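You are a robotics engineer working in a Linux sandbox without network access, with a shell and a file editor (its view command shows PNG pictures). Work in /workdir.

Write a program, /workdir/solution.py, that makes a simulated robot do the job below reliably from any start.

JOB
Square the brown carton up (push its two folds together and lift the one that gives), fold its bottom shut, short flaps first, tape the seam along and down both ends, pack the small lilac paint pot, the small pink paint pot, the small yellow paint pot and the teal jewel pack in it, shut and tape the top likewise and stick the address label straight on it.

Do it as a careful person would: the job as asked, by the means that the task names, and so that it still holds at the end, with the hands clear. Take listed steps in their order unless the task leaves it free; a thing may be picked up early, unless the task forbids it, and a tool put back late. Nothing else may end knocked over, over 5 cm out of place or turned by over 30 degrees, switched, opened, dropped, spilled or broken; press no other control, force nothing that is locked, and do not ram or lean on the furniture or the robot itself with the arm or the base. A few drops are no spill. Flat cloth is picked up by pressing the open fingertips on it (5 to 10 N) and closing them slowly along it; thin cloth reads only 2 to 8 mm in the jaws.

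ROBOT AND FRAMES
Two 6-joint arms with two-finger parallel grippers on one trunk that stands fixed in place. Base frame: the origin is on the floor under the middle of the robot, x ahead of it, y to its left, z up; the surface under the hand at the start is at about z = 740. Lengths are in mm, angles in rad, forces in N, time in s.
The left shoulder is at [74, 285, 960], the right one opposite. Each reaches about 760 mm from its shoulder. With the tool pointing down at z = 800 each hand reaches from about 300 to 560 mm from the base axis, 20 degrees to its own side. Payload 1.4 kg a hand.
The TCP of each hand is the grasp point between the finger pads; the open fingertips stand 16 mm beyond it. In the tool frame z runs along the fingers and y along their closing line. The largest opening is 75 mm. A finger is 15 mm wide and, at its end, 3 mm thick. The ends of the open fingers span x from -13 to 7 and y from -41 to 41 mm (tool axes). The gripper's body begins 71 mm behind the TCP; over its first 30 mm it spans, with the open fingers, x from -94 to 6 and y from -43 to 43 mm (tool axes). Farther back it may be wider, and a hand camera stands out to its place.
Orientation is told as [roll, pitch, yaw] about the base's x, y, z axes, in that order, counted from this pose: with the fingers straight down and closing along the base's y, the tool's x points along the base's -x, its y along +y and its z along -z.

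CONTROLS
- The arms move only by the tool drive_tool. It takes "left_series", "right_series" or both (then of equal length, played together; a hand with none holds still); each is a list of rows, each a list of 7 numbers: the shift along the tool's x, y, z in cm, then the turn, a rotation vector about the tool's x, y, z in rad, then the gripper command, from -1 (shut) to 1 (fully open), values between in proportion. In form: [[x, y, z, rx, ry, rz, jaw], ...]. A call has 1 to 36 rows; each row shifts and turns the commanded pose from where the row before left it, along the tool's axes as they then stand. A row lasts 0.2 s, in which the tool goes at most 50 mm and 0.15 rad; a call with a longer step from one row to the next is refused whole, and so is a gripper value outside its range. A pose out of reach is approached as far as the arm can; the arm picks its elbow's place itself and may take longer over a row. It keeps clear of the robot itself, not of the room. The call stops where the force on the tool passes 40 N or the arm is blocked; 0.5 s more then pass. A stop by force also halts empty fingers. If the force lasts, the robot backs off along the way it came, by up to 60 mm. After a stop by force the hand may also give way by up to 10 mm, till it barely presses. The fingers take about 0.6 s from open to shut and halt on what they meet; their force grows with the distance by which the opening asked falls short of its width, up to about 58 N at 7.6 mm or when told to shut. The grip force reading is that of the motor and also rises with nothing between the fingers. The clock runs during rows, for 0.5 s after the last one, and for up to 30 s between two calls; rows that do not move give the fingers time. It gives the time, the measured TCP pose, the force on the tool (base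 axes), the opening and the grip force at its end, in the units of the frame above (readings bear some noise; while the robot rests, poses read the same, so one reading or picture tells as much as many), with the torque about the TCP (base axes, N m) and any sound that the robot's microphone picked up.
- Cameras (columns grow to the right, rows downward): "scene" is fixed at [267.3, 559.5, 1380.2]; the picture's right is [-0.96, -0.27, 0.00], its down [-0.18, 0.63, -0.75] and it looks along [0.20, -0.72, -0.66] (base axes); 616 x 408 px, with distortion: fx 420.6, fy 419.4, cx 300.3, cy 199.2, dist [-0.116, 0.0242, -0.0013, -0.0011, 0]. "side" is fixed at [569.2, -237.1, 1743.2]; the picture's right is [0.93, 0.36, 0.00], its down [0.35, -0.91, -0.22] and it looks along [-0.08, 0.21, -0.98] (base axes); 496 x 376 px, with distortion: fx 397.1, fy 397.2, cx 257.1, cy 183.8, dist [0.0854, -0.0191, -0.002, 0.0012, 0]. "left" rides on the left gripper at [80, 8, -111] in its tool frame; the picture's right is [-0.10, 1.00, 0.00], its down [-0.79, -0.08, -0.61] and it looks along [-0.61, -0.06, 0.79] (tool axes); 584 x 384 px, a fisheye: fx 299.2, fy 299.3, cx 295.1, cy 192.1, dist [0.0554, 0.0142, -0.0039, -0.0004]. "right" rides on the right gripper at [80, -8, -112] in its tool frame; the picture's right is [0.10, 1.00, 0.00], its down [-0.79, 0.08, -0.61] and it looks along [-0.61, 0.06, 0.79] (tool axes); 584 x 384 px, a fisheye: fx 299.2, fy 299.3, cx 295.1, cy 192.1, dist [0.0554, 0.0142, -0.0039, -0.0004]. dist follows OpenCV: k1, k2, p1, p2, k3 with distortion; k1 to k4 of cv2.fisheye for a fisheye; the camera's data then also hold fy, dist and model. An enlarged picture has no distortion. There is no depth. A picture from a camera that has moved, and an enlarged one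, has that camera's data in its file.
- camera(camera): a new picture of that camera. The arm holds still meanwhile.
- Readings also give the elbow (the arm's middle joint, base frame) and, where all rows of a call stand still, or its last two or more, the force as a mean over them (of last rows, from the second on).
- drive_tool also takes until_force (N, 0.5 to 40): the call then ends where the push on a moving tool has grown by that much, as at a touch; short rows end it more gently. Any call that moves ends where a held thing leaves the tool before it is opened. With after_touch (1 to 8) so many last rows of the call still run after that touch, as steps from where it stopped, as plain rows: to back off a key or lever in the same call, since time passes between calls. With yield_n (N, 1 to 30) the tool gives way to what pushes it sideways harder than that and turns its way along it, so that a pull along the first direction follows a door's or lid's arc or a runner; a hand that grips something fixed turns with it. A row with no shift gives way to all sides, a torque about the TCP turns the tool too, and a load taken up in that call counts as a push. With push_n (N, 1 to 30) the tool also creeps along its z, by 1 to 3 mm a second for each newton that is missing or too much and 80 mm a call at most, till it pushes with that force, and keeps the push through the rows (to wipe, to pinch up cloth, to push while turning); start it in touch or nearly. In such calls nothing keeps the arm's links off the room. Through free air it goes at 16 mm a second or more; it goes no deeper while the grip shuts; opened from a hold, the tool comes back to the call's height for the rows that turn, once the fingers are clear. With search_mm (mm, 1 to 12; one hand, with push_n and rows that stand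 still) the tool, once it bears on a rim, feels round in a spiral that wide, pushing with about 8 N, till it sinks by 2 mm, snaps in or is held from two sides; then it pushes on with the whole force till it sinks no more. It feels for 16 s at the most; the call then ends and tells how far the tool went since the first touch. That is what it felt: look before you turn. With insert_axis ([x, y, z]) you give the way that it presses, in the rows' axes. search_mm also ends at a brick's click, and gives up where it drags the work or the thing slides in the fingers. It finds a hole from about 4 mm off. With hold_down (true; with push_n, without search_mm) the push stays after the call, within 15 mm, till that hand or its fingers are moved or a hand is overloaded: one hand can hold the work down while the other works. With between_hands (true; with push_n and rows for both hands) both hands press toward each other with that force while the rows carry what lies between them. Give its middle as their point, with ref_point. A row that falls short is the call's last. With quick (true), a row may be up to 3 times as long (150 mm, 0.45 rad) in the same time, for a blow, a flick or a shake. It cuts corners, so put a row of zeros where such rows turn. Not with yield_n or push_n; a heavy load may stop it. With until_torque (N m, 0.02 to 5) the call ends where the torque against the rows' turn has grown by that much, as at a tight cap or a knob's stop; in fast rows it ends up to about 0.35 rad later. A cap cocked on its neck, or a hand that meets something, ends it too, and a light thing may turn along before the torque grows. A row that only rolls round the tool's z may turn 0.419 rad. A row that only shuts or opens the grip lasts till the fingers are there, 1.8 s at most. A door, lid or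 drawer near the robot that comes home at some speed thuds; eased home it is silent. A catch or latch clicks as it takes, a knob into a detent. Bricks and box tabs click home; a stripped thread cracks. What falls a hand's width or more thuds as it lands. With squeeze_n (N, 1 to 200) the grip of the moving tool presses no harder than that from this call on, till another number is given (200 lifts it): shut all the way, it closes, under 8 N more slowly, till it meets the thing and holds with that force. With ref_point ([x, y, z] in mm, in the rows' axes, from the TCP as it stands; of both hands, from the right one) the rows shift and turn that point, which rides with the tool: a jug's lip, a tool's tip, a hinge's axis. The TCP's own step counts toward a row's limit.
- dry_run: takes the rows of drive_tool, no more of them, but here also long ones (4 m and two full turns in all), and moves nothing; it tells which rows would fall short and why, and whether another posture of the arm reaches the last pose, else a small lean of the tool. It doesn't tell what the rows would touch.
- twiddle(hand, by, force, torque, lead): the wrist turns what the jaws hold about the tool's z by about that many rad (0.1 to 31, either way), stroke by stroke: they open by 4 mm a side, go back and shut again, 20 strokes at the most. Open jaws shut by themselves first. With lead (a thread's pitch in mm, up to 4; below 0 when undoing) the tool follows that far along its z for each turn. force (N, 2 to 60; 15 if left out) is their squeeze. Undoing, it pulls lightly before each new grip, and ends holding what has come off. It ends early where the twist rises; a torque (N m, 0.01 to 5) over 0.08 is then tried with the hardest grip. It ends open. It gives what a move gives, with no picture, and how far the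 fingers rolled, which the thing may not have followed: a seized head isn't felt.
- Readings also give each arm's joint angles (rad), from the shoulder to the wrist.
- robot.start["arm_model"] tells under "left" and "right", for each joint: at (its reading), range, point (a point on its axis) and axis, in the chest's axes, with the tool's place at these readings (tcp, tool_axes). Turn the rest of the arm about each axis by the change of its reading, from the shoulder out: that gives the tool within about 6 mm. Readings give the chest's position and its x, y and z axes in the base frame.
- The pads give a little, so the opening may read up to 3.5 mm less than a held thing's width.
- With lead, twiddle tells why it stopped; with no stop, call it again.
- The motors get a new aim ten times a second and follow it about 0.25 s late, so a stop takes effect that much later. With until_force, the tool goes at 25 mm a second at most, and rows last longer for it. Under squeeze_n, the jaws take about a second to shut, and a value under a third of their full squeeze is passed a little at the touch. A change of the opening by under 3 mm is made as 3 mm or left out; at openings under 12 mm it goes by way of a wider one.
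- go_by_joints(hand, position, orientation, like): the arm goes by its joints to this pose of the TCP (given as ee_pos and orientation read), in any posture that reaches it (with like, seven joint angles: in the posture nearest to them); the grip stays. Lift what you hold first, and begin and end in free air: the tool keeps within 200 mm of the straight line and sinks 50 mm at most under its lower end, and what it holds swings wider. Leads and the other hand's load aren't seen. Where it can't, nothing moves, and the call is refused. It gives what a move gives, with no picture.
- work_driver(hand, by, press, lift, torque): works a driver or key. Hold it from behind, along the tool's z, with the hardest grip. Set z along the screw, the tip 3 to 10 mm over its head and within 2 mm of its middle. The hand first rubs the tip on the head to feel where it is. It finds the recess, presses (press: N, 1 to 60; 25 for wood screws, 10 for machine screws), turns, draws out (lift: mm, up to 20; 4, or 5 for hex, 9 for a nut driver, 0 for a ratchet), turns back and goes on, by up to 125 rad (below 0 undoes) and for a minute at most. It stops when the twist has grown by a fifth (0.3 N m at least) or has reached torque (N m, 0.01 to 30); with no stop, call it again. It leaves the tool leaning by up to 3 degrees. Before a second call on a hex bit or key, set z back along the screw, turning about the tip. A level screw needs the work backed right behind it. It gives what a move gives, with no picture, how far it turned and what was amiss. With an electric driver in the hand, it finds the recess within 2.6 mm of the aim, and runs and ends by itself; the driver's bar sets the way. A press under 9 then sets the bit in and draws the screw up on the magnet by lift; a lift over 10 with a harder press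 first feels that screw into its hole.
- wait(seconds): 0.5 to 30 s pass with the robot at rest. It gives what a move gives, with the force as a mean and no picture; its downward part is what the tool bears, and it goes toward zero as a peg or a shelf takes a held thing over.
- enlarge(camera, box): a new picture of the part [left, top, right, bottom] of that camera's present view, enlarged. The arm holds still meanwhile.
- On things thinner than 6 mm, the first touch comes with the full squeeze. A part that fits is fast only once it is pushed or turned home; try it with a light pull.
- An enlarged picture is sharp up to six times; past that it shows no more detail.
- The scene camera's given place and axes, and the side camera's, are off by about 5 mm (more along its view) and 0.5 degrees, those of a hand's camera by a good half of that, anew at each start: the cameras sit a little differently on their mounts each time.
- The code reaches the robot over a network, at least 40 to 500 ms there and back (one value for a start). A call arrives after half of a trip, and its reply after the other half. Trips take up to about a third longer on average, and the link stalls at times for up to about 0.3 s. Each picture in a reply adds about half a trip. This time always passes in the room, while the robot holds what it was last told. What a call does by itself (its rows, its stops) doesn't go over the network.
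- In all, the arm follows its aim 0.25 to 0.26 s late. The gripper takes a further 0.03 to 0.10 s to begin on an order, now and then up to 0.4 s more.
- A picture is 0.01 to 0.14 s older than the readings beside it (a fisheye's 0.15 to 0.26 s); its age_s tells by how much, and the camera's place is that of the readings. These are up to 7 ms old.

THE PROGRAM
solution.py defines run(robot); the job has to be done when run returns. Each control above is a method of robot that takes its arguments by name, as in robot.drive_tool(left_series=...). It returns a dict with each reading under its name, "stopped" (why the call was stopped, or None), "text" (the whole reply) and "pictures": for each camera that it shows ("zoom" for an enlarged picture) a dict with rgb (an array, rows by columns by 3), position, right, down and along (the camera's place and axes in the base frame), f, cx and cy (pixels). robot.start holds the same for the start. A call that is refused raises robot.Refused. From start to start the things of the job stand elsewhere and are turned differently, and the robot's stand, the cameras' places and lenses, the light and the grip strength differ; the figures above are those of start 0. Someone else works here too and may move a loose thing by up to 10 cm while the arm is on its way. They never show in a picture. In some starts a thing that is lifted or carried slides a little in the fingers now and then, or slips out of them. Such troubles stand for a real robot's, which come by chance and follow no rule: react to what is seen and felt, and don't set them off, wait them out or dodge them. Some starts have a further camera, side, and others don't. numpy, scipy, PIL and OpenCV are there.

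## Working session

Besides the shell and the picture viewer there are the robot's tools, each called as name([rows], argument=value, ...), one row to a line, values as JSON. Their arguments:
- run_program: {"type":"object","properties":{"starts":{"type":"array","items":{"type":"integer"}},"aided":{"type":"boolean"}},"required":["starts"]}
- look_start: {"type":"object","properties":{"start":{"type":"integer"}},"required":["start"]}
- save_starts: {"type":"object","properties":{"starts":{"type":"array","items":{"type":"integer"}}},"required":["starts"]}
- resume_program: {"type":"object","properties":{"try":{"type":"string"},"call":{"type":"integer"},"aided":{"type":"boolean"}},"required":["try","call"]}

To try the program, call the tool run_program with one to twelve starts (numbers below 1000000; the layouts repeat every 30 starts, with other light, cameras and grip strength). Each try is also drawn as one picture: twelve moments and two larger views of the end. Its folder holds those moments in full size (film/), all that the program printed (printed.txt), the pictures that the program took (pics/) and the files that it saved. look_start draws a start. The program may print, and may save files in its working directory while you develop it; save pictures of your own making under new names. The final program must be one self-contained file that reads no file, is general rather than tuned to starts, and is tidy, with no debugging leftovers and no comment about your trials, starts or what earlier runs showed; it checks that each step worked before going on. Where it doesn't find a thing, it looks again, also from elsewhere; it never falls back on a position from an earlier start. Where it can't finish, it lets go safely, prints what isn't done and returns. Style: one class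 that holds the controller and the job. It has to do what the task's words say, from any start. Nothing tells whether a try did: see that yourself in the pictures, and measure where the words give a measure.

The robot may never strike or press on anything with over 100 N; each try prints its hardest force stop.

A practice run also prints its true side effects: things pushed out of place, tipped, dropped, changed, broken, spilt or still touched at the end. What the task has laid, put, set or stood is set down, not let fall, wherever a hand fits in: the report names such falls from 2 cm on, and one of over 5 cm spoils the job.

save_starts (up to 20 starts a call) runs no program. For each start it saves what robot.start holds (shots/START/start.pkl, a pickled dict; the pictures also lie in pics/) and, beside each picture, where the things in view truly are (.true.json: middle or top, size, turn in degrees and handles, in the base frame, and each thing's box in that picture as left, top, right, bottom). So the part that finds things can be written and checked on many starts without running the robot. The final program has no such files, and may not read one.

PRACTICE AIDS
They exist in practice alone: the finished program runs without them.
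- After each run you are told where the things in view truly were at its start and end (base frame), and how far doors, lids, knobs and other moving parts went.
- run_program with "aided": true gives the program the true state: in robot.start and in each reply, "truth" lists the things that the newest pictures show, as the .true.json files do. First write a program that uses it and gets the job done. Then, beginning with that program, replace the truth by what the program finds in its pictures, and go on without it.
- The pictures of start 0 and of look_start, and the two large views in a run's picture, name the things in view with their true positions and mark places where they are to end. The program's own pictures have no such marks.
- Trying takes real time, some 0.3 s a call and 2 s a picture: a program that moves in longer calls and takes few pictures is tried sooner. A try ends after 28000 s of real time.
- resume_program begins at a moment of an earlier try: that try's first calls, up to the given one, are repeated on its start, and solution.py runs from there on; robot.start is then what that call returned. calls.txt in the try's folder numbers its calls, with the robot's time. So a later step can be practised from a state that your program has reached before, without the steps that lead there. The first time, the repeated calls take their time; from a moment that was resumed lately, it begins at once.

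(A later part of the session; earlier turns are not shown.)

run_program(starts=[184,186,162,164,171,187,160,161,168,172,177,183], aided=true)

```text
start 184: the program ran to its end; ended at 1970 s after 1068 calls; force stops 0; side effects: none; picture: runs/128_start184/film.png
truly, at the start (base frame, mm): brown carton middle [438.0, 133.0, 742.0], turned -25.0 degrees; small lilac paint pot middle [756.0, -102.0, 759.0], turned -118.0 degrees; brown carton inside top [419.0, 93.0, 818.0], turned -25.0 degrees; small pink paint pot middle [520.0, -124.0, 759.0], turned -40.0 degrees; small yellow paint pot middle [607.0, -240.0, 759.0], turned 138.0 degrees; teal jewel pack middle [704.0, -155.0, 753.0], turned 127.0 degrees; address label middle [768.0, 24.0, 815.0], turned -61.0 degrees; brown carton left bottom flap middle [370.0, 71.0, 748.0], turned to 0.0 degrees (shut 90.0, open 0.0); brown carton left wall middle [406.0, 148.0, 748.0], turned to 2.0 degrees (shut 90.0, open 0.0); brown carton front bottom flap middle [400.0, 53.0, 742.0], turned to 0.0 degrees (shut 90.0, open 0.0); brown carton left top flap middle [442.0, 225.0, 748.0], turned to 0.0 degrees (shut 90.0, open 0.0); brown carton front top flap middle [476.0, 213.0, 742.0], turned to 0.0 degrees (shut 90.0, open 0.0); brown carton back bottom flap middle [535.0, -11.0, 751.0], turned to 0.0 degrees (shut 90.0, open 0.0); brown carton back wall middle [573.0, 69.0, 751.0], turned to 178.0 degrees (shut 90.0, open 0.0); red tape gun middle [272.0, 377.0, 769.0], turned 57.0 degrees; brown carton right bottom flap middle [569.0, -23.0, 744.0], turned to -0.0 degrees (shut 90.0, open 0.0)
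truly, at the end (base frame, mm): brown carton middle [431.0, -65.0, 792.0], turned -149.0 degrees; address label middle [410.0, -23.0, 846.0], turned -60.0 degrees; red tape gun middle [268.0, 379.0, 769.0], turned 57.0 degrees; folded teal t-shirt middle [189.0, 607.0, 771.0], turned -44.0 degrees; folded teal t-shirt middle [193.0, 617.0, 750.0], turned -46.0 degrees; brown carton right wall middle [293.0, -57.0, 792.0], turned to 88.0 degrees (shut 90.0, open 0.0); brown carton right top flap middle [326.0, -37.0, 838.0], turned to 91.8 degrees (shut 90.0, open 0.0); brown carton back wall middle [348.0, 64.0, 792.0], turned to 92.0 degrees (shut 90.0, open 0.0); brown carton back top flap middle [368.0, 32.0, 843.0], turned to 90.3 degrees (shut 90.0, open 0.0); brown carton front top flap middle [411.0, -32.0, 843.0], turned to 90.3 degrees (shut 90.0, open 0.0)
truly, parts that move: brown carton left bottom flap turns from 90 (shut) to 0 (open) degrees: 0 at the start, 0 to 156.9 on the way, 89.7 at the end; brown carton left wall turns from 90 (shut) to 0 (open) degrees: 2 at the start, 2 to 135 on the way, 88 at the end; brown carton front bottom flap turns from 90 (shut) to 0 (open) degrees: 0 at the start, -0.9 to 90.4 on the way, 90 at the end; brown carton left top flap turns from 90 (shut) to 0 (open) degrees: 0 at the start, -1.6 to 149.1 on the way, 90 at the end; brown carton front top flap turns from 90 (shut) to 0 (open) degrees: 0 at the start, -0.2 to 90.4 on the way, 90.3 at the end; brown carton back bottom flap turns from 90 (shut) to 0 (open) degrees: 0 at the start, -0.7 to 90.5 on the way, 90 at the end; brown carton back wall turns from 90 (shut) to 0 (open) degrees: 178 at the start, 45 to 178 on the way, 92 at the end; brown carton right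 bottom flap turns from 90 (shut) to 0 (open) degrees: -0 at the start, -0 to 166.5 on the way, 89.7 at the end
The parcel is packed, taped and labelled.

start 186: the program ran to its end; ended at 1865 s after 1134 calls; force stops 0; side effects: none; picture: runs/128_start186/film.png
truly, at the start (base frame, mm): brown carton middle [415.0, 189.0, 742.0], turned -31.0 degrees; small lilac paint pot middle [619.0, -125.0, 759.0], turned 147.0 degrees; brown carton inside top [392.0, 151.0, 818.0], turned -31.0 degrees; small pink paint pot middle [710.0, -63.0, 759.0], turned 49.0 degrees; small yellow paint pot middle [661.0, -215.0, 759.0], turned -105.0 degrees; teal jewel pack middle [533.0, -152.0, 753.0], turned 50.0 degrees; address label middle [735.0, 49.0, 815.0], turned -63.0 degrees; brown carton left bottom flap middle [341.0, 134.0, 748.0], turned to 0.0 degrees (shut 90.0, open 0.0); brown carton front bottom flap middle [370.0, 113.0, 742.0], turned to 0.0 degrees (shut 90.0, open 0.0); brown carton left wall middle [385.0, 207.0, 748.0], turned to 2.0 degrees (shut 90.0, open 0.0); brown carton left top flap middle [428.0, 280.0, 748.0], turned to 0.0 degrees (shut 90.0, open 0.0); brown carton front top flap middle [461.0, 265.0, 742.0], turned to 0.0 degrees (shut 90.0, open 0.0); brown carton back bottom flap middle [498.0, 36.0, 751.0], turned to 0.0 degrees (shut 90.0, open 0.0); brown carton back wall middle [544.0, 112.0, 751.0], turned to 178.0 degrees (shut 90.0, open 0.0); red tape gun middle [274.0, 373.0, 769.0], turned 53.0 degrees; brown carton right bottom flap middle [531.0, 21.0, 744.0], turned to -0.0 degrees (shut 90.0, open 0.0)
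truly, at the end (base frame, mm): brown carton middle [407.0, 1.0, 792.0], turned -160.0 degrees; address label middle [394.0, 47.0, 845.0], turned -70.0 degrees; red tape gun middle [273.0, 378.0, 769.0], turned 52.0 degrees; folded teal t-shirt middle [189.0, 607.0, 771.0], turned -44.0 degrees; folded teal t-shirt middle [193.0, 617.0, 750.0], turned -46.0 degrees; brown carton back wall middle [349.0, 143.0, 792.0], turned to 92.0 degrees (shut 90.0, open 0.0); brown carton back top flap middle [362.0, 107.0, 843.0], turned to 90.3 degrees (shut 90.0, open 0.0); brown carton right top flap middle [308.0, 48.0, 838.0], turned to 91.5 degrees (shut 90.0, open 0.0); brown carton left top flap middle [448.0, 96.0, 836.0], turned to 94.5 degrees (shut 90.0, open 0.0); brown carton right wall middle [273.0, 33.0, 792.0], turned to 88.0 degrees (shut 90.0, open 0.0); brown carton front top flap middle [394.0, 37.0, 843.0], turned to 90.4 degrees (shut 90.0, open 0.0)
truly, parts that move: brown carton left bottom flap turns from 90 (shut) to 0 (open) degrees: 0 at the start, 0 to 159.2 on the way, 89.7 at the end; brown carton front bottom flap turns from 90 (shut) to 0 (open) degrees: 0 at the start, -1.5 to 90.5 on the way, 90 at the end; brown carton left wall turns from 90 (shut) to 0 (open) degrees: 2 at the start, 2 to 135 on the way, 88 at the end; brown carton left top flap turns from 90 (shut) to 0 (open) degrees: 0 at the start, -1.5 to 166.2 on the way, 94.5 at the end; brown carton front top flap turns from 90 (shut) to 0 (open) degrees: 0 at the start, -1.8 to 90.5 on the way, 90.4 at the end; brown carton back bottom flap turns from 90 (shut) to 0 (open) degrees: 0 at the start, -1.4 to 90.5 on the way, 90 at the end; brown carton back wall turns from 90 (shut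) to 0 (open) degrees: 178 at the start, 45 to 178 on the way, 92 at the end; brown carton right bottom flap turns from 90 (shut) to 0 (open) degrees: -0 at the start, -0.1 to 168.3 on the way, 89.8 at the end
Taping once more: the tape does not stick all along
Trying to pack the goods: the right hand cannot get at the carton
The parcel is packed, taped and labelled.

start 162: the program ran to its end; ended at 1574 s after 1062 calls; force stops 0; side effects: none; picture: runs/128_start162/film.png
truly, at the start (base frame, mm): small lilac paint pot middle [605.0, -66.0, 759.0], turned -57.0 degrees; brown carton inside top [393.0, 184.0, 818.0], turned -38.0 degrees; small pink paint pot middle [467.0, -82.0, 759.0], turned 165.0 degrees; small yellow paint pot middle [756.0, -78.0, 759.0], turned 25.0 degrees; teal jewel pack middle [653.0, -182.0, 753.0], turned -66.0 degrees; address label middle [667.0, -14.0, 815.0], turned -47.0 degrees; brown carton left bottom flap middle [341.0, 173.0, 748.0], turned to 0.0 degrees (shut 90.0, open 0.0); brown carton front bottom flap middle [366.0, 149.0, 742.0], turned to 0.0 degrees (shut 90.0, open 0.0); brown carton left wall middle [393.0, 241.0, 748.0], turned to 2.0 degrees (shut 90.0, open 0.0); brown carton back bottom flap middle [485.0, 57.0, 751.0], turned to 0.0 degrees (shut 90.0, open 0.0); brown carton left top flap middle [445.0, 308.0, 748.0], turned to 0.0 degrees (shut 90.0, open 0.0); brown carton back wall middle [539.0, 127.0, 751.0], turned to 178.0 degrees (shut 90.0, open 0.0); brown carton front top flap middle [475.0, 289.0, 742.0], turned to 0.0 degrees (shut 90.0, open 0.0); brown carton right bottom flap middle [515.0, 39.0, 744.0], turned to -0.0 degrees (shut 90.0, open 0.0);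 red tape gun middle [277.0, 383.0, 769.0], turned 54.0 degrees; brown carton back top flap middle [594.0, 197.0, 751.0], turned to 0.0 degrees (shut 90.0, open 0.0)
truly, at the end (base frame, mm): brown carton middle [446.0, -21.0, 792.0], turned -154.0 degrees; address label middle [422.0, 27.0, 845.0], turned -63.0 degrees; red tape gun middle [280.0, 387.0, 769.0], turned 53.0 degrees; folded teal t-shirt middle [189.0, 607.0, 771.0], turned -44.0 degrees; folded teal t-shirt middle [193.0, 617.0, 750.0], turned -46.0 degrees; brown carton back wall middle [372.0, 114.0, 792.0], turned to 92.6 degrees (shut 90.0, open 0.0); brown carton back top flap middle [389.0, 80.0, 843.0], turned to 90.2 degrees (shut 90.0, open 0.0); brown carton right top flap middle [342.0, 15.0, 839.0], turned to 90.9 degrees (shut 90.0, open 0.0); brown carton left top flap middle [476.0, 78.0, 837.0], turned to 93.5 degrees (shut 90.0, open 0.0); brown carton right wall middle [308.0, -3.0, 792.0], turned to 87.4 degrees (shut 90.0, open 0.0)
truly, parts that move: brown carton left bottom flap turns from 90 (shut) to 0 (open) degrees: 0 at the start, 0 to 164.1 on the way, 89.7 at the end; brown carton front bottom flap turns from 90 (shut) to 0 (open) degrees: 0 at the start, 0 to 90.4 on the way, 90 at the end; brown carton left wall turns from 90 (shut) to 0 (open) degrees: 2 at the start, 2 to 135 on the way, 87.4 at the end; brown carton back bottom flap turns from 90 (shut) to 0 (open) degrees: 0 at the start, 0 to 90.4 on the way, 90 at the end; brown carton left top flap turns from 90 (shut) to 0 (open) degrees: 0 at the start, -1.5 to 166.6 on the way, 93.5 at the end; brown carton back wall turns from 90 (shut) to 0 (open) degrees: 178 at the start, 45 to 178 on the way, 92.6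 at the end; brown carton front top flap turns from 90 (shut) to 0 (open) degrees: 0 at the start, -0.5 to 90.4 on the way, 90.3 at the end; brown carton right bottom flap turns from 90 (shut) to 0 (open) degrees: -0 at the start, -0.1 to 165.8 on the way, 89.7 at the end
The parcel is packed, taped and labelled.

start 164: the program ran to its end; ended at 1703 s after 995 calls; force stops 0; side effects: none; picture: runs/128_start164/film.png
truly, at the start (base frame, mm): small lilac paint pot middle [641.0, 3.0, 759.0], turned -165.0 degrees; brown carton inside top [384.0, 179.0, 818.0], turned -45.0 degrees; small pink paint pot middle [621.0, -259.0, 759.0], turned -101.0 degrees; small yellow paint pot middle [716.0, -121.0, 759.0], turned -36.0 degrees; teal jewel pack middle [532.0, -160.0, 753.0], turned 174.0 degrees; address label middle [748.0, 13.0, 815.0], turned -45.0 degrees; brown carton left bottom flap middle [331.0, 175.0, 748.0], turned to 0.0 degrees (shut 90.0, open 0.0); brown carton front bottom flap middle [353.0, 148.0, 742.0], turned to 0.0 degrees (shut 90.0, open 0.0); brown carton left wall middle [391.0, 236.0, 748.0], turned to 2.0 degrees (shut 90.0, open 0.0); brown carton back bottom flap middle [459.0, 42.0, 751.0], turned to 0.0 degrees (shut 90.0, open 0.0); brown carton back wall middle [522.0, 105.0, 751.0], turned to 178.0 degrees (shut 90.0, open 0.0); brown carton left top flap middle [451.0, 296.0, 748.0], turned to 0.0 degrees (shut 90.0, open 0.0); brown carton right bottom flap middle [487.0, 20.0, 744.0], turned to -0.0 degrees (shut 90.0, open 0.0); red tape gun middle [264.0, 354.0, 769.0], turned 55.0 degrees; brown carton front top flap middle [479.0, 274.0, 742.0], turned to 0.0 degrees (shut 90.0,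 open 0.0); brown carton back top flap middle [585.0, 168.0, 751.0], turned to 0.0 degrees (shut 90.0, open 0.0)
truly, at the end (base frame, mm): brown carton middle [458.0, -34.0, 792.0], turned -154.0 degrees; address label middle [435.0, 7.0, 845.0], turned -64.0 degrees; red tape gun middle [260.0, 357.0, 769.0], turned 55.0 degrees; folded teal t-shirt middle [189.0, 607.0, 771.0], turned -44.0 degrees; folded teal t-shirt middle [193.0, 617.0, 750.0], turned -46.0 degrees; brown carton back wall middle [386.0, 102.0, 792.0], turned to 91.8 degrees (shut 90.0, open 0.0); brown carton back top flap middle [403.0, 67.0, 843.0], turned to 90.3 degrees (shut 90.0, open 0.0); brown carton right wall middle [321.0, -15.0, 792.0], turned to 88.2 degrees (shut 90.0, open 0.0); brown carton right top flap middle [355.0, 2.0, 839.0], turned to 90.4 degrees (shut 90.0, open 0.0)
truly, parts that move: brown carton left bottom flap turns from 90 (shut) to 0 (open) degrees: 0 at the start, 0 to 162.2 on the way, 89.7 at the end; brown carton front bottom flap turns from 90 (shut) to 0 (open) degrees: 0 at the start, -2.1 to 90.4 on the way, 90 at the end; brown carton left wall turns from 90 (shut) to 0 (open) degrees: 2 at the start, 2 to 135 on the way, 88.2 at the end; brown carton back bottom flap turns from 90 (shut) to 0 (open) degrees: 0 at the start, -1.5 to 90.5 on the way, 90 at the end; brown carton back wall turns from 90 (shut) to 0 (open) degrees: 178 at the start, 45 to 178 on the way, 91.8 at the end; brown carton left top flap turns from 90 (shut) to 0 (open) degrees: 0 at the start, -1.5 to 166.8 on the way, 94.9 at the end; brown carton right bottom flap turns from 90 (shut) to 0 (open) degrees: -0 at the start, -0 to 168.3 on the way, 89.7 at the end; brown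 carton front top flap turns from 90 (shut) to 0 (open) degrees: 0 at the start, -0.2 to 90.5 on the way, 90.3 at the end
The parcel is packed, taped and labelled.

start 171: the program ran to its end; ended at 1570 s after 1016 calls; force stops 1, the hardest at 40 N; side effects: none; picture: runs/128_start171/film.png
truly, at the start (base frame, mm): small lilac paint pot middle [644.0, -261.0, 759.0], turned 129.0 degrees; brown carton inside top [384.0, 179.0, 818.0], turned -45.0 degrees; small pink paint pot middle [723.0, -94.0, 759.0], turned -72.0 degrees; small yellow paint pot middle [608.0, -55.0, 759.0], turned 83.0 degrees; teal jewel pack middle [601.0, -195.0, 753.0], turned 138.0 degrees; address label middle [748.0, 13.0, 815.0], turned -45.0 degrees; brown carton left bottom flap middle [331.0, 175.0, 748.0], turned to 0.0 degrees (shut 90.0, open 0.0); brown carton front bottom flap middle [353.0, 148.0, 742.0], turned to 0.0 degrees (shut 90.0, open 0.0); brown carton left wall middle [391.0, 236.0, 748.0], turned to 2.0 degrees (shut 90.0, open 0.0); brown carton back bottom flap middle [459.0, 42.0, 751.0], turned to 0.0 degrees (shut 90.0, open 0.0); brown carton left top flap middle [451.0, 296.0, 748.0], turned to 0.0 degrees (shut 90.0, open 0.0); brown carton back wall middle [522.0, 105.0, 751.0], turned to 178.0 degrees (shut 90.0, open 0.0); red tape gun middle [264.0, 354.0, 769.0], turned 55.0 degrees; brown carton right bottom flap middle [487.0, 20.0, 744.0], turned to -0.0 degrees (shut 90.0, open 0.0); brown carton front top flap middle [479.0, 274.0, 742.0], turned to 0.0 degrees (shut 90.0, open 0.0); brown carton back top flap middle [585.0, 168.0, 751.0], turned to 0.0 degrees (shut 90.0, open 0.0)
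truly, at the end (base frame, mm): brown carton middle [455.0, -33.0, 792.0], turned -156.0 degrees; address label middle [439.0, 14.0, 845.0], turned -66.0 degrees; red tape gun middle [258.0, 355.0, 769.0], turned 55.0 degrees; folded teal t-shirt middle [189.0, 607.0, 771.0], turned -44.0 degrees; folded teal t-shirt middle [193.0, 617.0, 750.0], turned -46.0 degrees; brown carton back wall middle [389.0, 106.0, 792.0], turned to 92.0 degrees (shut 90.0, open 0.0); brown carton back top flap middle [404.0, 71.0, 843.0], turned to 90.3 degrees (shut 90.0, open 0.0); brown carton right top flap middle [354.0, 8.0, 838.0], turned to 91.3 degrees (shut 90.0, open 0.0); brown carton right wall middle [319.0, -8.0, 792.0], turned to 88.0 degrees (shut 90.0, open 0.0)
truly, parts that move: brown carton left bottom flap turns from 90 (shut) to 0 (open) degrees: 0 at the start, 0 to 163.5 on the way, 89.7 at the end; brown carton front bottom flap turns from 90 (shut) to 0 (open) degrees: 0 at the start, -1.3 to 90.4 on the way, 90 at the end; brown carton left wall turns from 90 (shut) to 0 (open) degrees: 2 at the start, 2 to 135 on the way, 88 at the end; brown carton back bottom flap turns from 90 (shut) to 0 (open) degrees: 0 at the start, -1.5 to 90.4 on the way, 90 at the end; brown carton left top flap turns from 90 (shut) to 0 (open) degrees: 0 at the start, -1.7 to 167.3 on the way, 95.4 at the end; brown carton back wall turns from 90 (shut) to 0 (open) degrees: 178 at the start, 45 to 178 on the way, 92 at the end; brown carton right bottom flap turns from 90 (shut) to 0 (open) degrees: -0 at the start, -0 to 164.1 on the way, 89.7 at the end; brown carton front top flap turns from 90 (shut) to 0 (open) degrees: 0 at the start, -0.1 to 90.5 on the way, 90.4 at the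 end
The parcel is packed, taped and labelled.

start 187: the program ran to its end; ended at 1593 s after 962 calls; force stops 0; side effects: none; picture: runs/128_start187/film.png
truly, at the start (base frame, mm): brown carton middle [493.0, 55.0, 742.0], turned -90.0 degrees; small lilac paint pot middle [398.0, -348.0, 759.0], turned 105.0 degrees; brown carton inside top [448.0, 55.0, 818.0], turned -90.0 degrees; small pink paint pot middle [651.0, -298.0, 759.0], turned -106.0 degrees; small yellow paint pot middle [520.0, -483.0, 759.0], turned -19.0 degrees; teal jewel pack middle [346.0, -465.0, 753.0], turned 157.0 degrees; address label middle [510.0, -283.0, 815.0], turned -84.0 degrees; brown carton front bottom flap middle [404.0, 55.0, 742.0], turned to 0.0 degrees (shut 90.0, open 0.0); brown carton left bottom flap middle [408.0, 90.0, 748.0], turned to 0.0 degrees (shut 90.0, open 0.0); brown carton back bottom flap middle [404.0, -95.0, 751.0], turned to 0.0 degrees (shut 90.0, open 0.0); brown carton right bottom flap middle [408.0, -130.0, 744.0], turned to -0.0 degrees (shut 90.0, open 0.0); brown carton left wall middle [493.0, 90.0, 748.0], turned to 2.0 degrees (shut 90.0, open 0.0); label feeder middle [536.0, -281.0, 777.0], turned -84.0 degrees; brown carton back wall middle [493.0, -95.0, 751.0], turned to 178.0 degrees (shut 90.0, open 0.0); brown carton left top flap middle [578.0, 90.0, 748.0], turned to 0.0 degrees (shut 90.0, open 0.0); brown carton front top flap middle [582.0, 55.0, 742.0], turned to 0.0 degrees (shut 90.0, open 0.0)
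truly, at the end (base frame, mm): brown carton middle [423.0, -90.0, 792.0], turned -164.0 degrees; address label middle [410.0, -36.0, 845.0], turned -74.0 degrees; brown carton right top flap middle [329.0, -36.0, 839.0], turned to 90.0 degrees (shut 90.0, open 0.0); brown carton right wall middle [293.0, -47.0, 792.0], turned to 88.7 degrees (shut 90.0, open 0.0); label feeder middle [537.0, -281.0, 777.0], turned -83.0 degrees; brown carton front top flap middle [413.0, -53.0, 843.0], turned to 90.3 degrees (shut 90.0, open 0.0); brown carton back wall middle [378.0, 57.0, 792.0], turned to 91.3 degrees (shut 90.0, open 0.0); brown carton back top flap middle [388.0, 20.0, 843.0], turned to 90.2 degrees (shut 90.0, open 0.0); red tape gun middle [542.0, 267.0, 769.0], turned 8.0 degrees
truly, parts that move: brown carton front bottom flap turns from 90 (shut) to 0 (open) degrees: 0 at the start, -0.1 to 90.5 on the way, 90 at the end; brown carton left bottom flap turns from 90 (shut) to 0 (open) degrees: 0 at the start, 0 to 163.5 on the way, 89.7 at the end; brown carton back bottom flap turns from 90 (shut) to 0 (open) degrees: 0 at the start, 0 to 90.4 on the way, 90 at the end; brown carton right bottom flap turns from 90 (shut) to 0 (open) degrees: -0 at the start, -0 to 163.2 on the way, 89.7 at the end; brown carton left wall turns from 90 (shut) to 0 (open) degrees: 2 at the start, 2 to 135 on the way, 88.7 at the end; brown carton back wall turns from 90 (shut) to 0 (open) degrees: 178 at the start, 45 to 178 on the way, 91.3 at the end; brown carton left top flap turns from 90 (shut) to 0 (open) degrees: 0 at the start, -0.7 to 164.5 on the way, 93.6 at the end; brown carton front top flap turns from 90 (shut) to 0 (open) degrees: 0 at the start, -1 to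 90.3 on the way, 90.3 at the end
The parcel is packed, taped and labelled.

start 160: the program ran to its end; ended at 1851 s after 1007 calls; force stops 0; side effects: none; picture: runs/128_start160/film.png
truly, at the start (base frame, mm): brown carton middle [524.0, 26.0, 742.0], turned -82.0 degrees; small lilac paint pot middle [468.0, -292.0, 759.0], turned 54.0 degrees; brown carton inside top [480.0, 20.0, 818.0], turned -82.0 degrees; small pink paint pot middle [399.0, -383.0, 759.0], turned -94.0 degrees; small yellow paint pot middle [388.0, -279.0, 759.0], turned -143.0 degrees; teal jewel pack middle [579.0, -412.0, 753.0], turned -94.0 degrees; address label middle [664.0, -290.0, 815.0], turned -89.0 degrees; brown carton left bottom flap middle [435.0, 50.0, 748.0], turned to 0.0 degrees (shut 90.0, open 0.0); brown carton front bottom flap middle [436.0, 14.0, 742.0], turned to 0.0 degrees (shut 90.0, open 0.0); brown carton back bottom flap middle [456.0, -134.0, 751.0], turned to 0.0 degrees (shut 90.0, open 0.0); brown carton left wall middle [519.0, 61.0, 748.0], turned to 2.0 degrees (shut 90.0, open 0.0); brown carton back wall middle [544.0, -122.0, 751.0], turned to 178.0 degrees (shut 90.0, open 0.0); brown carton left top flap middle [603.0, 73.0, 748.0], turned to 0.0 degrees (shut 90.0, open 0.0); brown carton front top flap middle [612.0, 38.0, 742.0], turned to 0.0 degrees (shut 90.0, open 0.0); red tape gun middle [537.0, 264.0, 769.0], turned 10.0 degrees; brown carton back top flap middle [632.0, -110.0, 751.0], turned to 0.0 degrees (shut 90.0, open 0.0)
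truly, at the end (base frame, mm): brown carton middle [466.0, -44.0, 792.0], turned -147.0 degrees; address label middle [444.0, -2.0, 845.0], turned -56.0 degrees; brown carton back wall middle [381.0, 84.0, 792.0], turned to 90.5 degrees (shut 90.0, open 0.0); brown carton back top flap middle [402.0, 52.0, 843.0], turned to 90.8 degrees (shut 90.0, open 0.0); brown carton right wall middle [330.0, -41.0, 792.0], turned to 89.5 degrees (shut 90.0, open 0.0); brown carton right top flap middle [361.0, -21.0, 832.0], turned to 101.2 degrees (shut 90.0, open 0.0); red tape gun middle [538.0, 261.0, 769.0], turned 10.0 degrees
truly, parts that move: brown carton left bottom flap turns from 90 (shut) to 0 (open) degrees: 0 at the start, 0 to 165.5 on the way, 89.7 at the end; brown carton front bottom flap turns from 90 (shut) to 0 (open) degrees: 0 at the start, -0.3 to 90.5 on the way, 90 at the end; brown carton back bottom flap turns from 90 (shut) to 0 (open) degrees: 0 at the start, -1.3 to 90.4 on the way, 90 at the end; brown carton left wall turns from 90 (shut) to 0 (open) degrees: 2 at the start, 2 to 135 on the way, 89.5 at the end; brown carton back wall turns from 90 (shut) to 0 (open) degrees: 178 at the start, 45 to 178 on the way, 90.5 at the end; brown carton left top flap turns from 90 (shut) to 0 (open) degrees: 0 at the start, -1.5 to 134.2 on the way, 96 at the end; brown carton front top flap turns from 90 (shut) to 0 (open) degrees: 0 at the start, -0.6 to 90.9 on the way, 90.7 at the end; brown carton back top flap turns from 90 (shut) to 0 (open) degrees: 0 at the start, -1.8 to 91 on the way, 90.8 at the end
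The parcel is packed, taped and labelled.

start 161: the program ran to its end; ended at 1558 s after 939 calls; force stops 0; side effects: none; picture: runs/128_start161/film.png
truly, at the start (base frame, mm): small lilac paint pot middle [276.0, -183.0, 759.0], turned -1.0 degrees; brown carton inside top [346.0, -12.0, 818.0], turned -53.0 degrees; small pink paint pot middle [287.0, -400.0, 759.0], turned -91.0 degrees; small yellow paint pot middle [436.0, -459.0, 759.0], turned -169.0 degrees; teal jewel pack middle [400.0, -367.0, 753.0], turned -2.0 degrees; address label middle [539.0, -335.0, 815.0], turned -99.0 degrees; brown carton left bottom flap middle [293.0, -8.0, 748.0], turned to 0.0 degrees (shut 90.0, open 0.0); brown carton front bottom flap middle [311.0, -39.0, 742.0], turned to 0.0 degrees (shut 90.0, open 0.0); brown carton left wall middle [361.0, 43.0, 748.0], turned to 2.0 degrees (shut 90.0, open 0.0); brown carton back bottom flap middle [401.0, -158.0, 751.0], turned to 0.0 degrees (shut 90.0, open 0.0); brown carton back wall middle [472.0, -105.0, 751.0], turned to 178.0 degrees (shut 90.0, open 0.0); brown carton left top flap middle [429.0, 94.0, 748.0], turned to 0.0 degrees (shut 90.0, open 0.0); brown carton front top flap middle [453.0, 68.0, 742.0], turned to 0.0 degrees (shut 90.0, open 0.0); brown carton back top flap middle [543.0, -52.0, 751.0], turned to 0.0 degrees (shut 90.0, open 0.0); label feeder middle [565.0, -339.0, 777.0], turned -99.0 degrees; red tape gun middle [427.0, 275.0, 769.0], turned 9.0 degrees
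truly, at the end (base frame, mm): brown carton middle [424.0, -86.0, 792.0], turned -147.0 degrees; address label middle [398.0, -44.0, 845.0], turned -57.0 degrees; red tape gun middle [431.0, 273.0, 769.0], turned 8.0 degrees; brown carton right wall middle [286.0, -83.0, 792.0], turned to 88.3 degrees (shut 90.0, open 0.0); brown carton right top flap middle [318.0, -61.0, 838.0], turned to 91.4 degrees (shut 90.0, open 0.0); brown carton front top flap middle [403.0, -54.0, 843.0], turned to 90.2 degrees (shut 90.0, open 0.0); brown carton back wall middle [337.0, 41.0, 792.0], turned to 91.7 degrees (shut 90.0, open 0.0); label feeder middle [565.0, -339.0, 777.0], turned -99.0 degrees; brown carton back top flap middle [358.0, 9.0, 843.0], turned to 90.3 degrees (shut 90.0, open 0.0); folded teal t-shirt middle [563.0, 495.0, 771.0], turned -89.0 degrees
truly, parts that move: brown carton left bottom flap turns from 90 (shut) to 0 (open) degrees: 0 at the start, 0 to 165 on the way, 89.7 at the end; brown carton front bottom flap turns from 90 (shut) to 0 (open) degrees: 0 at the start, -1.5 to 90.6 on the way, 90 at the end; brown carton left wall turns from 90 (shut) to 0 (open) degrees: 2 at the start, 2 to 135 on the way, 88.3 at the end; brown carton back bottom flap turns from 90 (shut) to 0 (open) degrees: 0 at the start, -1.5 to 90.4 on the way, 90 at the end; brown carton back wall turns from 90 (shut) to 0 (open) degrees: 178 at the start, 45 to 178 on the way, 91.7 at the end; brown carton left top flap turns from 90 (shut) to 0 (open) degrees: 0 at the start, -2.2 to 149 on the way, 90 at the end; brown carton front top flap turns from 90 (shut) to 0 (open) degrees: 0 at the start, -3.5 to 90.3 on the way, 90.2 at the end; brown carton back top flap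 turns from 90 (shut) to 0 (open) degrees: 0 at the start, -1 to 90.4 on the way, 90.3 at the end
The parcel is packed, taped and labelled.

start 168: the program ran to its end; ended at 510 s after 300 calls; force stops 0; side effects: none; picture: runs/128_start168/film.png
truly, at the start (base frame, mm): brown carton middle [509.0, -22.0, 742.0], turned -100.0 degrees; small lilac paint pot middle [370.0, -329.0, 759.0], turned 95.0 degrees; brown carton inside top [465.0, -14.0, 818.0], turned -100.0 degrees; small pink paint pot middle [297.0, -229.0, 759.0], turned -137.0 degrees; small yellow paint pot middle [472.0, -331.0, 759.0], turned 10.0 degrees; teal jewel pack middle [389.0, -432.0, 753.0], turned 148.0 degrees; address label middle [496.0, -452.0, 815.0], turned -97.0 degrees; brown carton front bottom flap middle [421.0, -7.0, 742.0], turned to 0.0 degrees (shut 90.0, open 0.0); brown carton left bottom flap middle [431.0, 27.0, 748.0], turned to 0.0 degrees (shut 90.0, open 0.0); brown carton back bottom flap middle [396.0, -155.0, 751.0], turned to 0.0 degrees (shut 90.0, open 0.0); brown carton left wall middle [515.0, 13.0, 748.0], turned to 2.0 degrees (shut 90.0, open 0.0); brown carton back wall middle [483.0, -170.0, 751.0], turned to 178.0 degrees (shut 90.0, open 0.0); red tape gun middle [481.0, 215.0, 769.0], turned 8.0 degrees; label feeder middle [522.0, -455.0, 777.0], turned -97.0 degrees; brown carton left top flap middle [599.0, -2.0, 748.0], turned to 0.0 degrees (shut 90.0, open 0.0); brown carton front top flap middle [596.0, -37.0, 742.0], turned to 0.0 degrees (shut 90.0, open 0.0)
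truly, at the end (base frame, mm): brown carton middle [445.0, -33.0, 866.0], turned -76.0 degrees; small lilac paint pot middle [305.0, -502.0, 759.0], turned 90.0 degrees; brown carton inside top [519.0, -14.0, 911.0], turned -76.0 degrees; small pink paint pot middle [297.0, -229.0, 759.0], turned -137.0 degrees; small yellow paint pot middle [306.0, -360.0, 759.0], turned 31.0 degrees; teal jewel pack middle [389.0, -432.0, 753.0], turned 148.0 degrees; address label middle [496.0, -452.0, 815.0], turned -97.0 degrees; label feeder middle [522.0, -455.0, 777.0], turned -97.0 degrees; brown carton right bottom flap middle [548.0, -152.0, 951.0], turned to 0.0 degrees (shut 90.0, open 0.0); red tape gun middle [481.0, 215.0, 769.0], turned 8.0 degrees; brown carton front bottom flap middle [446.0, -33.0, 955.0], turned to 0.9 degrees (shut 90.0, open 0.0); brown carton left bottom flap middle [494.0, 65.0, 951.0], turned to 0.0 degrees (shut 90.0, open 0.0); brown carton right wall middle [548.0, -152.0, 866.0], turned to 67.4 degrees (shut 90.0, open 0.0); brown carton left wall middle [494.0, 65.0, 866.0], turned to 67.4 degrees (shut 90.0, open 0.0)
truly, parts that move: brown carton front bottom flap turns from 90 (shut) to 0 (open) degrees: 0 at the start, 0 to 0.9 on the way, 0.9 at the end; brown carton left bottom flap turns from 90 (shut) to 0 (open) degrees: 0 at the start, 0 to 0 on the way, 0 at the end; brown carton back bottom flap turns from 90 (shut) to 0 (open) degrees: 0 at the start, 0 to 0 on the way, 0 at the end; brown carton left wall turns from 90 (shut) to 0 (open) degrees: 2 at the start, 2 to 135 on the way, 67.4 at the end; brown carton back wall turns from 90 (shut) to 0 (open) degrees: 178 at the start, 45 to 178 on the way, 112.6 at the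 end; brown carton left top flap turns from 90 (shut) to 0 (open) degrees: 0 at the start, 0 to 8.2 on the way, 1.3 at the end; brown carton front top flap turns from 90 (shut) to 0 (open) degrees: 0 at the start, 0 to 1.2 on the way, 0.8 at the end; brown carton back top flap turns from 90 (shut) to 0 (open) degrees: 0 at the start, -1.6 to 0 on the way, -0 at the end
Trying to shut and tape the bottom: the carton is not to be seen
Trying to shut and tape the bottom: the carton is not to be seen
Trying to shut and tape the bottom: the carton is not to be seen
Not done: shut and tape the bottom, turn the carton over, pack the goods, shut and tape the top, stick the label on, put the tape gun back

start 172: the program ran to its end; ended at 1514 s after 892 calls; force stops 0; side effects: none; picture: runs/128_start172/film.png
truly, at the start (base frame, mm): small lilac paint pot middle [291.0, -332.0, 759.0], turned 138.0 degrees; brown carton inside top [362.0, -59.0, 818.0], turned -81.0 degrees; small pink paint pot middle [391.0, -459.0, 759.0], turned -128.0 degrees; small yellow paint pot middle [410.0, -371.0, 759.0], turned 48.0 degrees; teal jewel pack middle [271.0, -424.0, 753.0], turned -109.0 degrees; address label middle [574.0, -350.0, 815.0], turned -90.0 degrees; brown carton left bottom flap middle [316.0, -30.0, 748.0], turned to 0.0 degrees (shut 90.0, open 0.0); brown carton front bottom flap middle [318.0, -66.0, 742.0], turned to 0.0 degrees (shut 90.0, open 0.0); brown carton back bottom flap middle [342.0, -214.0, 751.0], turned to 0.0 degrees (shut 90.0, open 0.0); brown carton left wall middle [400.0, -17.0, 748.0], turned to 2.0 degrees (shut 90.0, open 0.0); brown carton back wall middle [430.0, -199.0, 751.0], turned to 178.0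 degrees (shut 90.0, open 0.0); brown carton left top flap middle [484.0, -3.0, 748.0], turned to 0.0 degrees (shut 90.0, open 0.0); brown carton front top flap middle [493.0, -37.0, 742.0], turned to 0.0 degrees (shut 90.0, open 0.0); brown carton back top flap middle [517.0, -185.0, 751.0], turned to 0.0 degrees (shut 90.0, open 0.0); red tape gun middle [387.0, 277.0, 769.0], turned 8.0 degrees; label feeder middle [600.0, -350.0, 777.0], turned -90.0 degrees
truly, at the end (base frame, mm): brown carton middle [404.0, -85.0, 792.0], turned -153.0 degrees; address label middle [381.0, -46.0, 846.0], turned -62.0 degrees; red tape gun middle [385.0, 277.0, 769.0], turned 9.0 degrees; brown carton right top flap middle [300.0, -51.0, 837.0], turned to 92.9 degrees (shut 90.0, open 0.0); brown carton right wall middle [267.0, -70.0, 792.0], turned to 87.7 degrees (shut 90.0, open 0.0); brown carton front top flap middle [387.0, -52.0, 843.0], turned to 90.4 degrees (shut 90.0, open 0.0); brown carton back wall middle [328.0, 48.0, 792.0], turned to 92.3 degrees (shut 90.0, open 0.0); brown carton back top flap middle [346.0, 14.0, 843.0], turned to 90.3 degrees (shut 90.0, open 0.0); folded teal t-shirt middle [563.0, 496.0, 771.0], turned -89.0 degrees
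truly, parts that move: brown carton left bottom flap turns from 90 (shut) to 0 (open) degrees: 0 at the start, 0 to 164.8 on the way, 89.7 at the end; brown carton front bottom flap turns from 90 (shut) to 0 (open) degrees: 0 at the start, 0 to 90.5 on the way, 90 at the end; brown carton back bottom flap turns from 90 (shut) to 0 (open) degrees: 0 at the start, 0 to 90.4 on the way, 90 at the end; brown carton left wall turns from 90 (shut) to 0 (open) degrees: 2 at the start, 2 to 135 on the way, 87.7 at the end; brown carton back wall turns from 90 (shut) to 0 (open) degrees: 178 at the start, 45 to 178 on the way, 92.3 at the end; brown carton left top flap turns from 90 (shut) to 0 (open) degrees: 0 at the start, -1 to 166.2 on the way, 94.5 at the end; brown carton front top flap turns from 90 (shut) to 0 (open) degrees: 0 at the start, 0 to 90.5 on the way, 90.4 at the end; brown carton back top flap turns from 90 (shut) to 0 (open) degrees: 0 at the start, -1.5 to 90.4 on the way, 90.3 at the end
The parcel is packed, taped and labelled.

start 177: the program ran to its end; ended at 1527 s after 1064 calls; force stops 0; side effects: none; picture: runs/128_start177/film.png
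truly, at the start (base frame, mm): brown carton middle [443.0, 105.0, 742.0], turned -90.0 degrees; small lilac paint pot middle [447.0, -185.0, 759.0], turned 100.0 degrees; brown carton inside top [398.0, 105.0, 818.0], turned -90.0 degrees; small pink paint pot middle [348.0, -185.0, 759.0], turned -14.0 degrees; small yellow paint pot middle [462.0, -385.0, 759.0], turned 63.0 degrees; teal jewel pack middle [263.0, -328.0, 753.0], turned -32.0 degrees; address label middle [538.0, -270.0, 815.0], turned -90.0 degrees; brown carton back bottom flap middle [354.0, -45.0, 751.0], turned to 0.0 degrees (shut 90.0, open 0.0); brown carton front bottom flap middle [354.0, 105.0, 742.0], turned to 0.0 degrees (shut 90.0, open 0.0); brown carton left bottom flap middle [358.0, 140.0, 748.0], turned to 0.0 degrees (shut 90.0, open 0.0); brown carton right bottom flap middle [358.0, -80.0, 744.0], turned to -0.0 degrees (shut 90.0, open 0.0); label feeder middle [564.0, -270.0, 777.0], turned -90.0 degrees; brown carton back wall middle [443.0, -45.0, 751.0], turned to 178.0 degrees (shut 90.0, open 0.0); brown carton left wall middle [443.0, 140.0, 748.0], turned to 2.0 degrees (shut 90.0, open 0.0); brown carton right wall middle [443.0, -80.0, 744.0], turned to 2.0 degrees (shut 90.0, open 0.0); brown carton back top flap middle [532.0, -45.0, 751.0], turned to 0.0 degrees (shut 90.0, open 0.0)
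truly, at the end (base frame, mm): brown carton middle [428.0, -61.0, 792.0], turned -159.0 degrees; address label middle [415.0, -16.0, 845.0], turned -70.0 degrees; red tape gun middle [437.0, 315.0, 769.0], turned 10.0 degrees; brown carton back wall middle [370.0, 82.0, 792.0], turned to 91.2 degrees (shut 90.0, open 0.0); brown carton back top flap middle [384.0, 46.0, 843.0], turned to 90.3 degrees (shut 90.0, open 0.0); brown carton right top flap middle [330.0, -15.0, 839.0], turned to 90.7 degrees (shut 90.0, open 0.0); brown carton right wall middle [294.0, -29.0, 792.0], turned to 88.8 degrees (shut 90.0, open 0.0); brown carton front top flap middle [414.0, -25.0, 843.0], turned to 90.4 degrees (shut 90.0, open 0.0); label feeder middle [564.0, -270.0, 777.0], turned -90.0 degrees
truly, parts that move: brown carton back bottom flap turns from 90 (shut) to 0 (open) degrees: 0 at the start, 0 to 90.4 on the way, 90 at the end; brown carton front bottom flap turns from 90 (shut) to 0 (open) degrees: 0 at the start, 0 to 90.5 on the way, 90 at the end; brown carton left bottom flap turns from 90 (shut) to 0 (open) degrees: 0 at the start, 0 to 163.1 on the way, 89.7 at the end; brown carton right bottom flap turns from 90 (shut) to 0 (open) degrees: -0 at the start, -0 to 167.5 on the way, 89.7 at the end; brown carton back wall turns from 90 (shut) to 0 (open) degrees: 178 at the start, 45 to 178 on the way, 91.2 at the end; brown carton left wall turns from 90 (shut) to 0 (open) degrees: 2 at the start, 2 to 135 on the way, 88.8 at the end; brown carton right wall turns from 90 (shut) to 0 (open) degrees: 2 at the start, 2 to 135 on the way, 88.8 at the end; brown carton back top flap turns from 90 (shut) to 0 (open) degrees: 0 at the start, 0 to 90.5 on the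 way, 90.3 at the end
The parcel is packed, taped and labelled.

start 183: the program ran to its end; ended at 1519 s after 1036 calls; force stops 0; side effects: none; picture: runs/128_start183/film.png
truly, at the start (base frame, mm): brown carton middle [462.0, 19.0, 742.0], turned -74.0 degrees; small lilac paint pot middle [311.0, -366.0, 759.0], turned -4.0 degrees; brown carton inside top [419.0, 6.0, 818.0], turned -74.0 degrees; small pink paint pot middle [309.0, -106.0, 759.0], turned 124.0 degrees; small yellow paint pot middle [409.0, -323.0, 759.0], turned -69.0 degrees; teal jewel pack middle [489.0, -413.0, 753.0], turned 106.0 degrees; address label middle [599.0, -373.0, 815.0], turned -57.0 degrees; brown carton left bottom flap middle [371.0, 29.0, 748.0], turned to 0.0 degrees (shut 90.0, open 0.0); brown carton front bottom flap middle [377.0, -6.0, 742.0], turned to 0.0 degrees (shut 90.0, open 0.0); brown carton left wall middle [452.0, 52.0, 748.0], turned to 2.0 degrees (shut 90.0, open 0.0); brown carton back bottom flap middle [418.0, -150.0, 751.0], turned to 0.0 degrees (shut 90.0, open 0.0); brown carton left top flap middle [534.0, 76.0, 748.0], turned to 0.0 degrees (shut 90.0, open 0.0); brown carton back wall middle [503.0, -126.0, 751.0], turned to 178.0 degrees (shut 90.0, open 0.0); brown carton front top flap middle [547.0, 43.0, 742.0], turned to 0.0 degrees (shut 90.0, open 0.0); brown carton back top flap middle [589.0, -101.0, 751.0], turned to 0.0 degrees (shut 90.0, open 0.0); red tape gun middle [500.0, 276.0, 769.0], turned 13.0 degrees
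truly, at the end (base frame, mm): brown carton middle [406.0, -82.0, 792.0], turned -141.0 degrees; address label middle [379.0, -44.0, 845.0], turned -51.0 degrees; brown carton right wall middle [270.0, -93.0, 792.0], turned to 88.9 degrees (shut 90.0, open 0.0); brown carton right top flap middle [299.0, -69.0, 836.0], turned to 94.2 degrees (shut 90.0, open 0.0); red tape gun middle [501.0, 276.0, 769.0], turned 13.0 degrees; brown carton front top flap middle [382.0, -52.0, 843.0], turned to 90.2 degrees (shut 90.0, open 0.0); brown carton back wall middle [307.0, 36.0, 792.0], turned to 91.1 degrees (shut 90.0, open 0.0); brown carton back top flap middle [331.0, 6.0, 843.0], turned to 90.5 degrees (shut 90.0, open 0.0); brown carton left top flap middle [414.0, 23.0, 837.0], turned to 93.5 degrees (shut 90.0, open 0.0)
truly, parts that move: brown carton left bottom flap turns from 90 (shut) to 0 (open) degrees: 0 at the start, 0 to 163.4 on the way, 89.8 at the end; brown carton front bottom flap turns from 90 (shut) to 0 (open) degrees: 0 at the start, -1.6 to 90.7 on the way, 90.1 at the end; brown carton left wall turns from 90 (shut) to 0 (open) degrees: 2 at the start, 2 to 135 on the way, 88.9 at the end; brown carton back bottom flap turns from 90 (shut) to 0 (open) degrees: 0 at the start, -0.4 to 90.5 on the way, 90 at the end; brown carton left top flap turns from 90 (shut) to 0 (open) degrees: 0 at the start, -1.5 to 165.9 on the way, 93.5 at the end; brown carton back wall turns from 90 (shut) to 0 (open) degrees: 178 at the start, 45 to 178 on the way, 91.1 at the end; brown carton front top flap turns from 90 (shut) to 0 (open) degrees: 0 at the start, 0 to 90.3 on the way, 90.2 at the end; brown carton back top flap turns from 90 (shut) to 0 (open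) degrees: 0 at the start, -2.1 to 90.6 on the way, 90.5 at the end
The parcel is packed, taped and labelled.
```

```bash
cd /workdir; cp v/final_121.py solution.py; sed -n '/> tip_up/,$p' runs/128_start168/log.txt | grep -E "note|saw|leg|T:.*lw|station|>|!!" | sed 's/  */ /g; s/\. / /g; s/\.\]/]/g; s/\[ /[/g; s/ w0//g; s/^#\([0-9]*\) /\1 /; s/T:.* lw=\([0-9]*\).*[0-9] (\(.*\))/T\1 \2/; s/ err / /g' | cut -c1-125 | head -70
```

```text
146 t286 > tip_up
152 saw blank (430 -91 108°) [93] m0.82 [-1.1 -0.2] 0.7°
153 leg 1 l [-0 1 1] F [-2 2 3] r [-2 -3 4] F [2 -2 0] 
157 leg 2 l [-2 4 -2] F [-4 8 3] r [-3 2 -0] F [5 -6 -2] 
158 T: bw=81 lw=98 rw=98 None 0
163 leg 3 l [-5 -17 13] F [-5 2 0] r [-13 21 7] F [-7 2 -1] 
164 T98 [525.0, -56.0, 911.0], -89.0 90
165 leg 4 l [-1 -1 -3] F [4 -2 1] r [1 2 6] F [-7 2 -2] 
166 T98 [526.0, -55.0, 911.0], -90.0 90
166 saw blank (430 -91 108°) [93] m0.82 [-19.1 -35.2] 17.7°
166 T98 [526.0, -55.0, 911.0], -90.0 90
172 saw carton (524 -44 90°) [917 81 -0 -0 2 -0] m0.91 [-2.4 11 ] -0.0°
172 T98 [526.0, -55.0, 911.0], -90.0 90
172 t318 > close bottom
172 t318 >> fold_shorts
172 t318 >>> choose_station carton (400 -16 90°) 70
 station (400 -16 90°) 
172 t318 >>> bring (400 -16 90°)
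178 saw carton (522 -43 90°) [917 81 -2 -0 -0 -1] m0.80 [-3.7 12.4] 0.4°
178 T98 [526.0, -55.0, 911.0], -90.0 90
179 leg 1 l [-3 0 -0] F [-2 1 2] r [-4 -1 2] F [0 -1 2] 
180 T98 [526.0, -55.0, 911.0], -90.0 90
182 leg 2 l [4 -1 4] F [-5 7 3] r [-1 -0 -4] F [2 -6 2] 
183 T99 [539.0, -56.0, 911.0], -97.0 90
184 leg 3 l [-8 -15 8] F [3 -1 -3] r [-7 16 5] F [4 -1 -3] 
185 T98 [549.0, -36.0, 911.0], -112.0 90
186 leg 4 l [-2 -1 0] F [3 -2 -4] r [3 -1 0] F [-2 1 -2] 
187 T98 [549.0, -36.0, 911.0], -112.0 90
191 saw carton (552 -25 68°) [917 81 0 -1 1 1] m0.84 [3.3 10.9] 0.4°
191 T98 [549.0, -36.0, 911.0], -112.0 90
191 t347 >>> choose_station carton (400 -16 90°) 100
 station (400 -16 90°) 
191 t347 >>> bring (400 -16 90°)
197 saw carton (550 -23 68°) [917 82 -2 1 1 -0] m0.86 [1.1 12.6] 0.3°
197 T98 [549.0, -36.0, 911.0], -112.0 90
198 leg 1 l [-6 -1 -10] F [9 0 -2] r [-2 -1 2] F [-4 -2 1] 
199 T98 [549.0, -36.0, 911.0], -112.0 90
201 leg 2 l [4 2 1] F [11 6 -1] r [6 -1 5] F [-7 -6 2] 
202 T93 [554.0, -27.0, 911.0], -111.0 90
203 leg 3 l [-10 -16 15] F [4 0 -1] r [-9 13 4] F [3 -0 -2] 
204 T67 [519.0, -14.0, 911.0], -76.0 90
205 leg 4 l [-4 0 2] F [3 -1 -2] r [2 1 -0] F [-1 1 -3] 
206 T67 [519.0, -14.0, 911.0], -76.0 90
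!! TROUBLE shut and tape the bottom Trouble('the carton is not to be seen') [('close', 2411), ('fold_shorts', 2005), ('set_up
228 t395 > withdraw
231 t405 > close bottom
231 t405 >> fold_shorts
231 t405 >>> choose_station carton (400 -16 90°) 70
 station (400 -16 90°) stay
237 t415 >>> inspect carton
!! TROUBLE shut and tape the bottom Trouble('the carton is not to be seen') [('close', 2411), ('fold_shorts', 2006), ('approa
261 t448 > withdraw
264 t457 > close bottom
264 t457 >> fold_shorts
264 t457 >>> choose_station carton (400 -16 90°) 70
 station (400 -16 90°) stay
270 t466 >>> inspect carton
!! TROUBLE shut and tape the bottom Trouble('the carton is not to be seen') [('close', 2411), ('fold_shorts', 2006), ('approa
294 t500 > withdraw
297 t509 > withdraw
```

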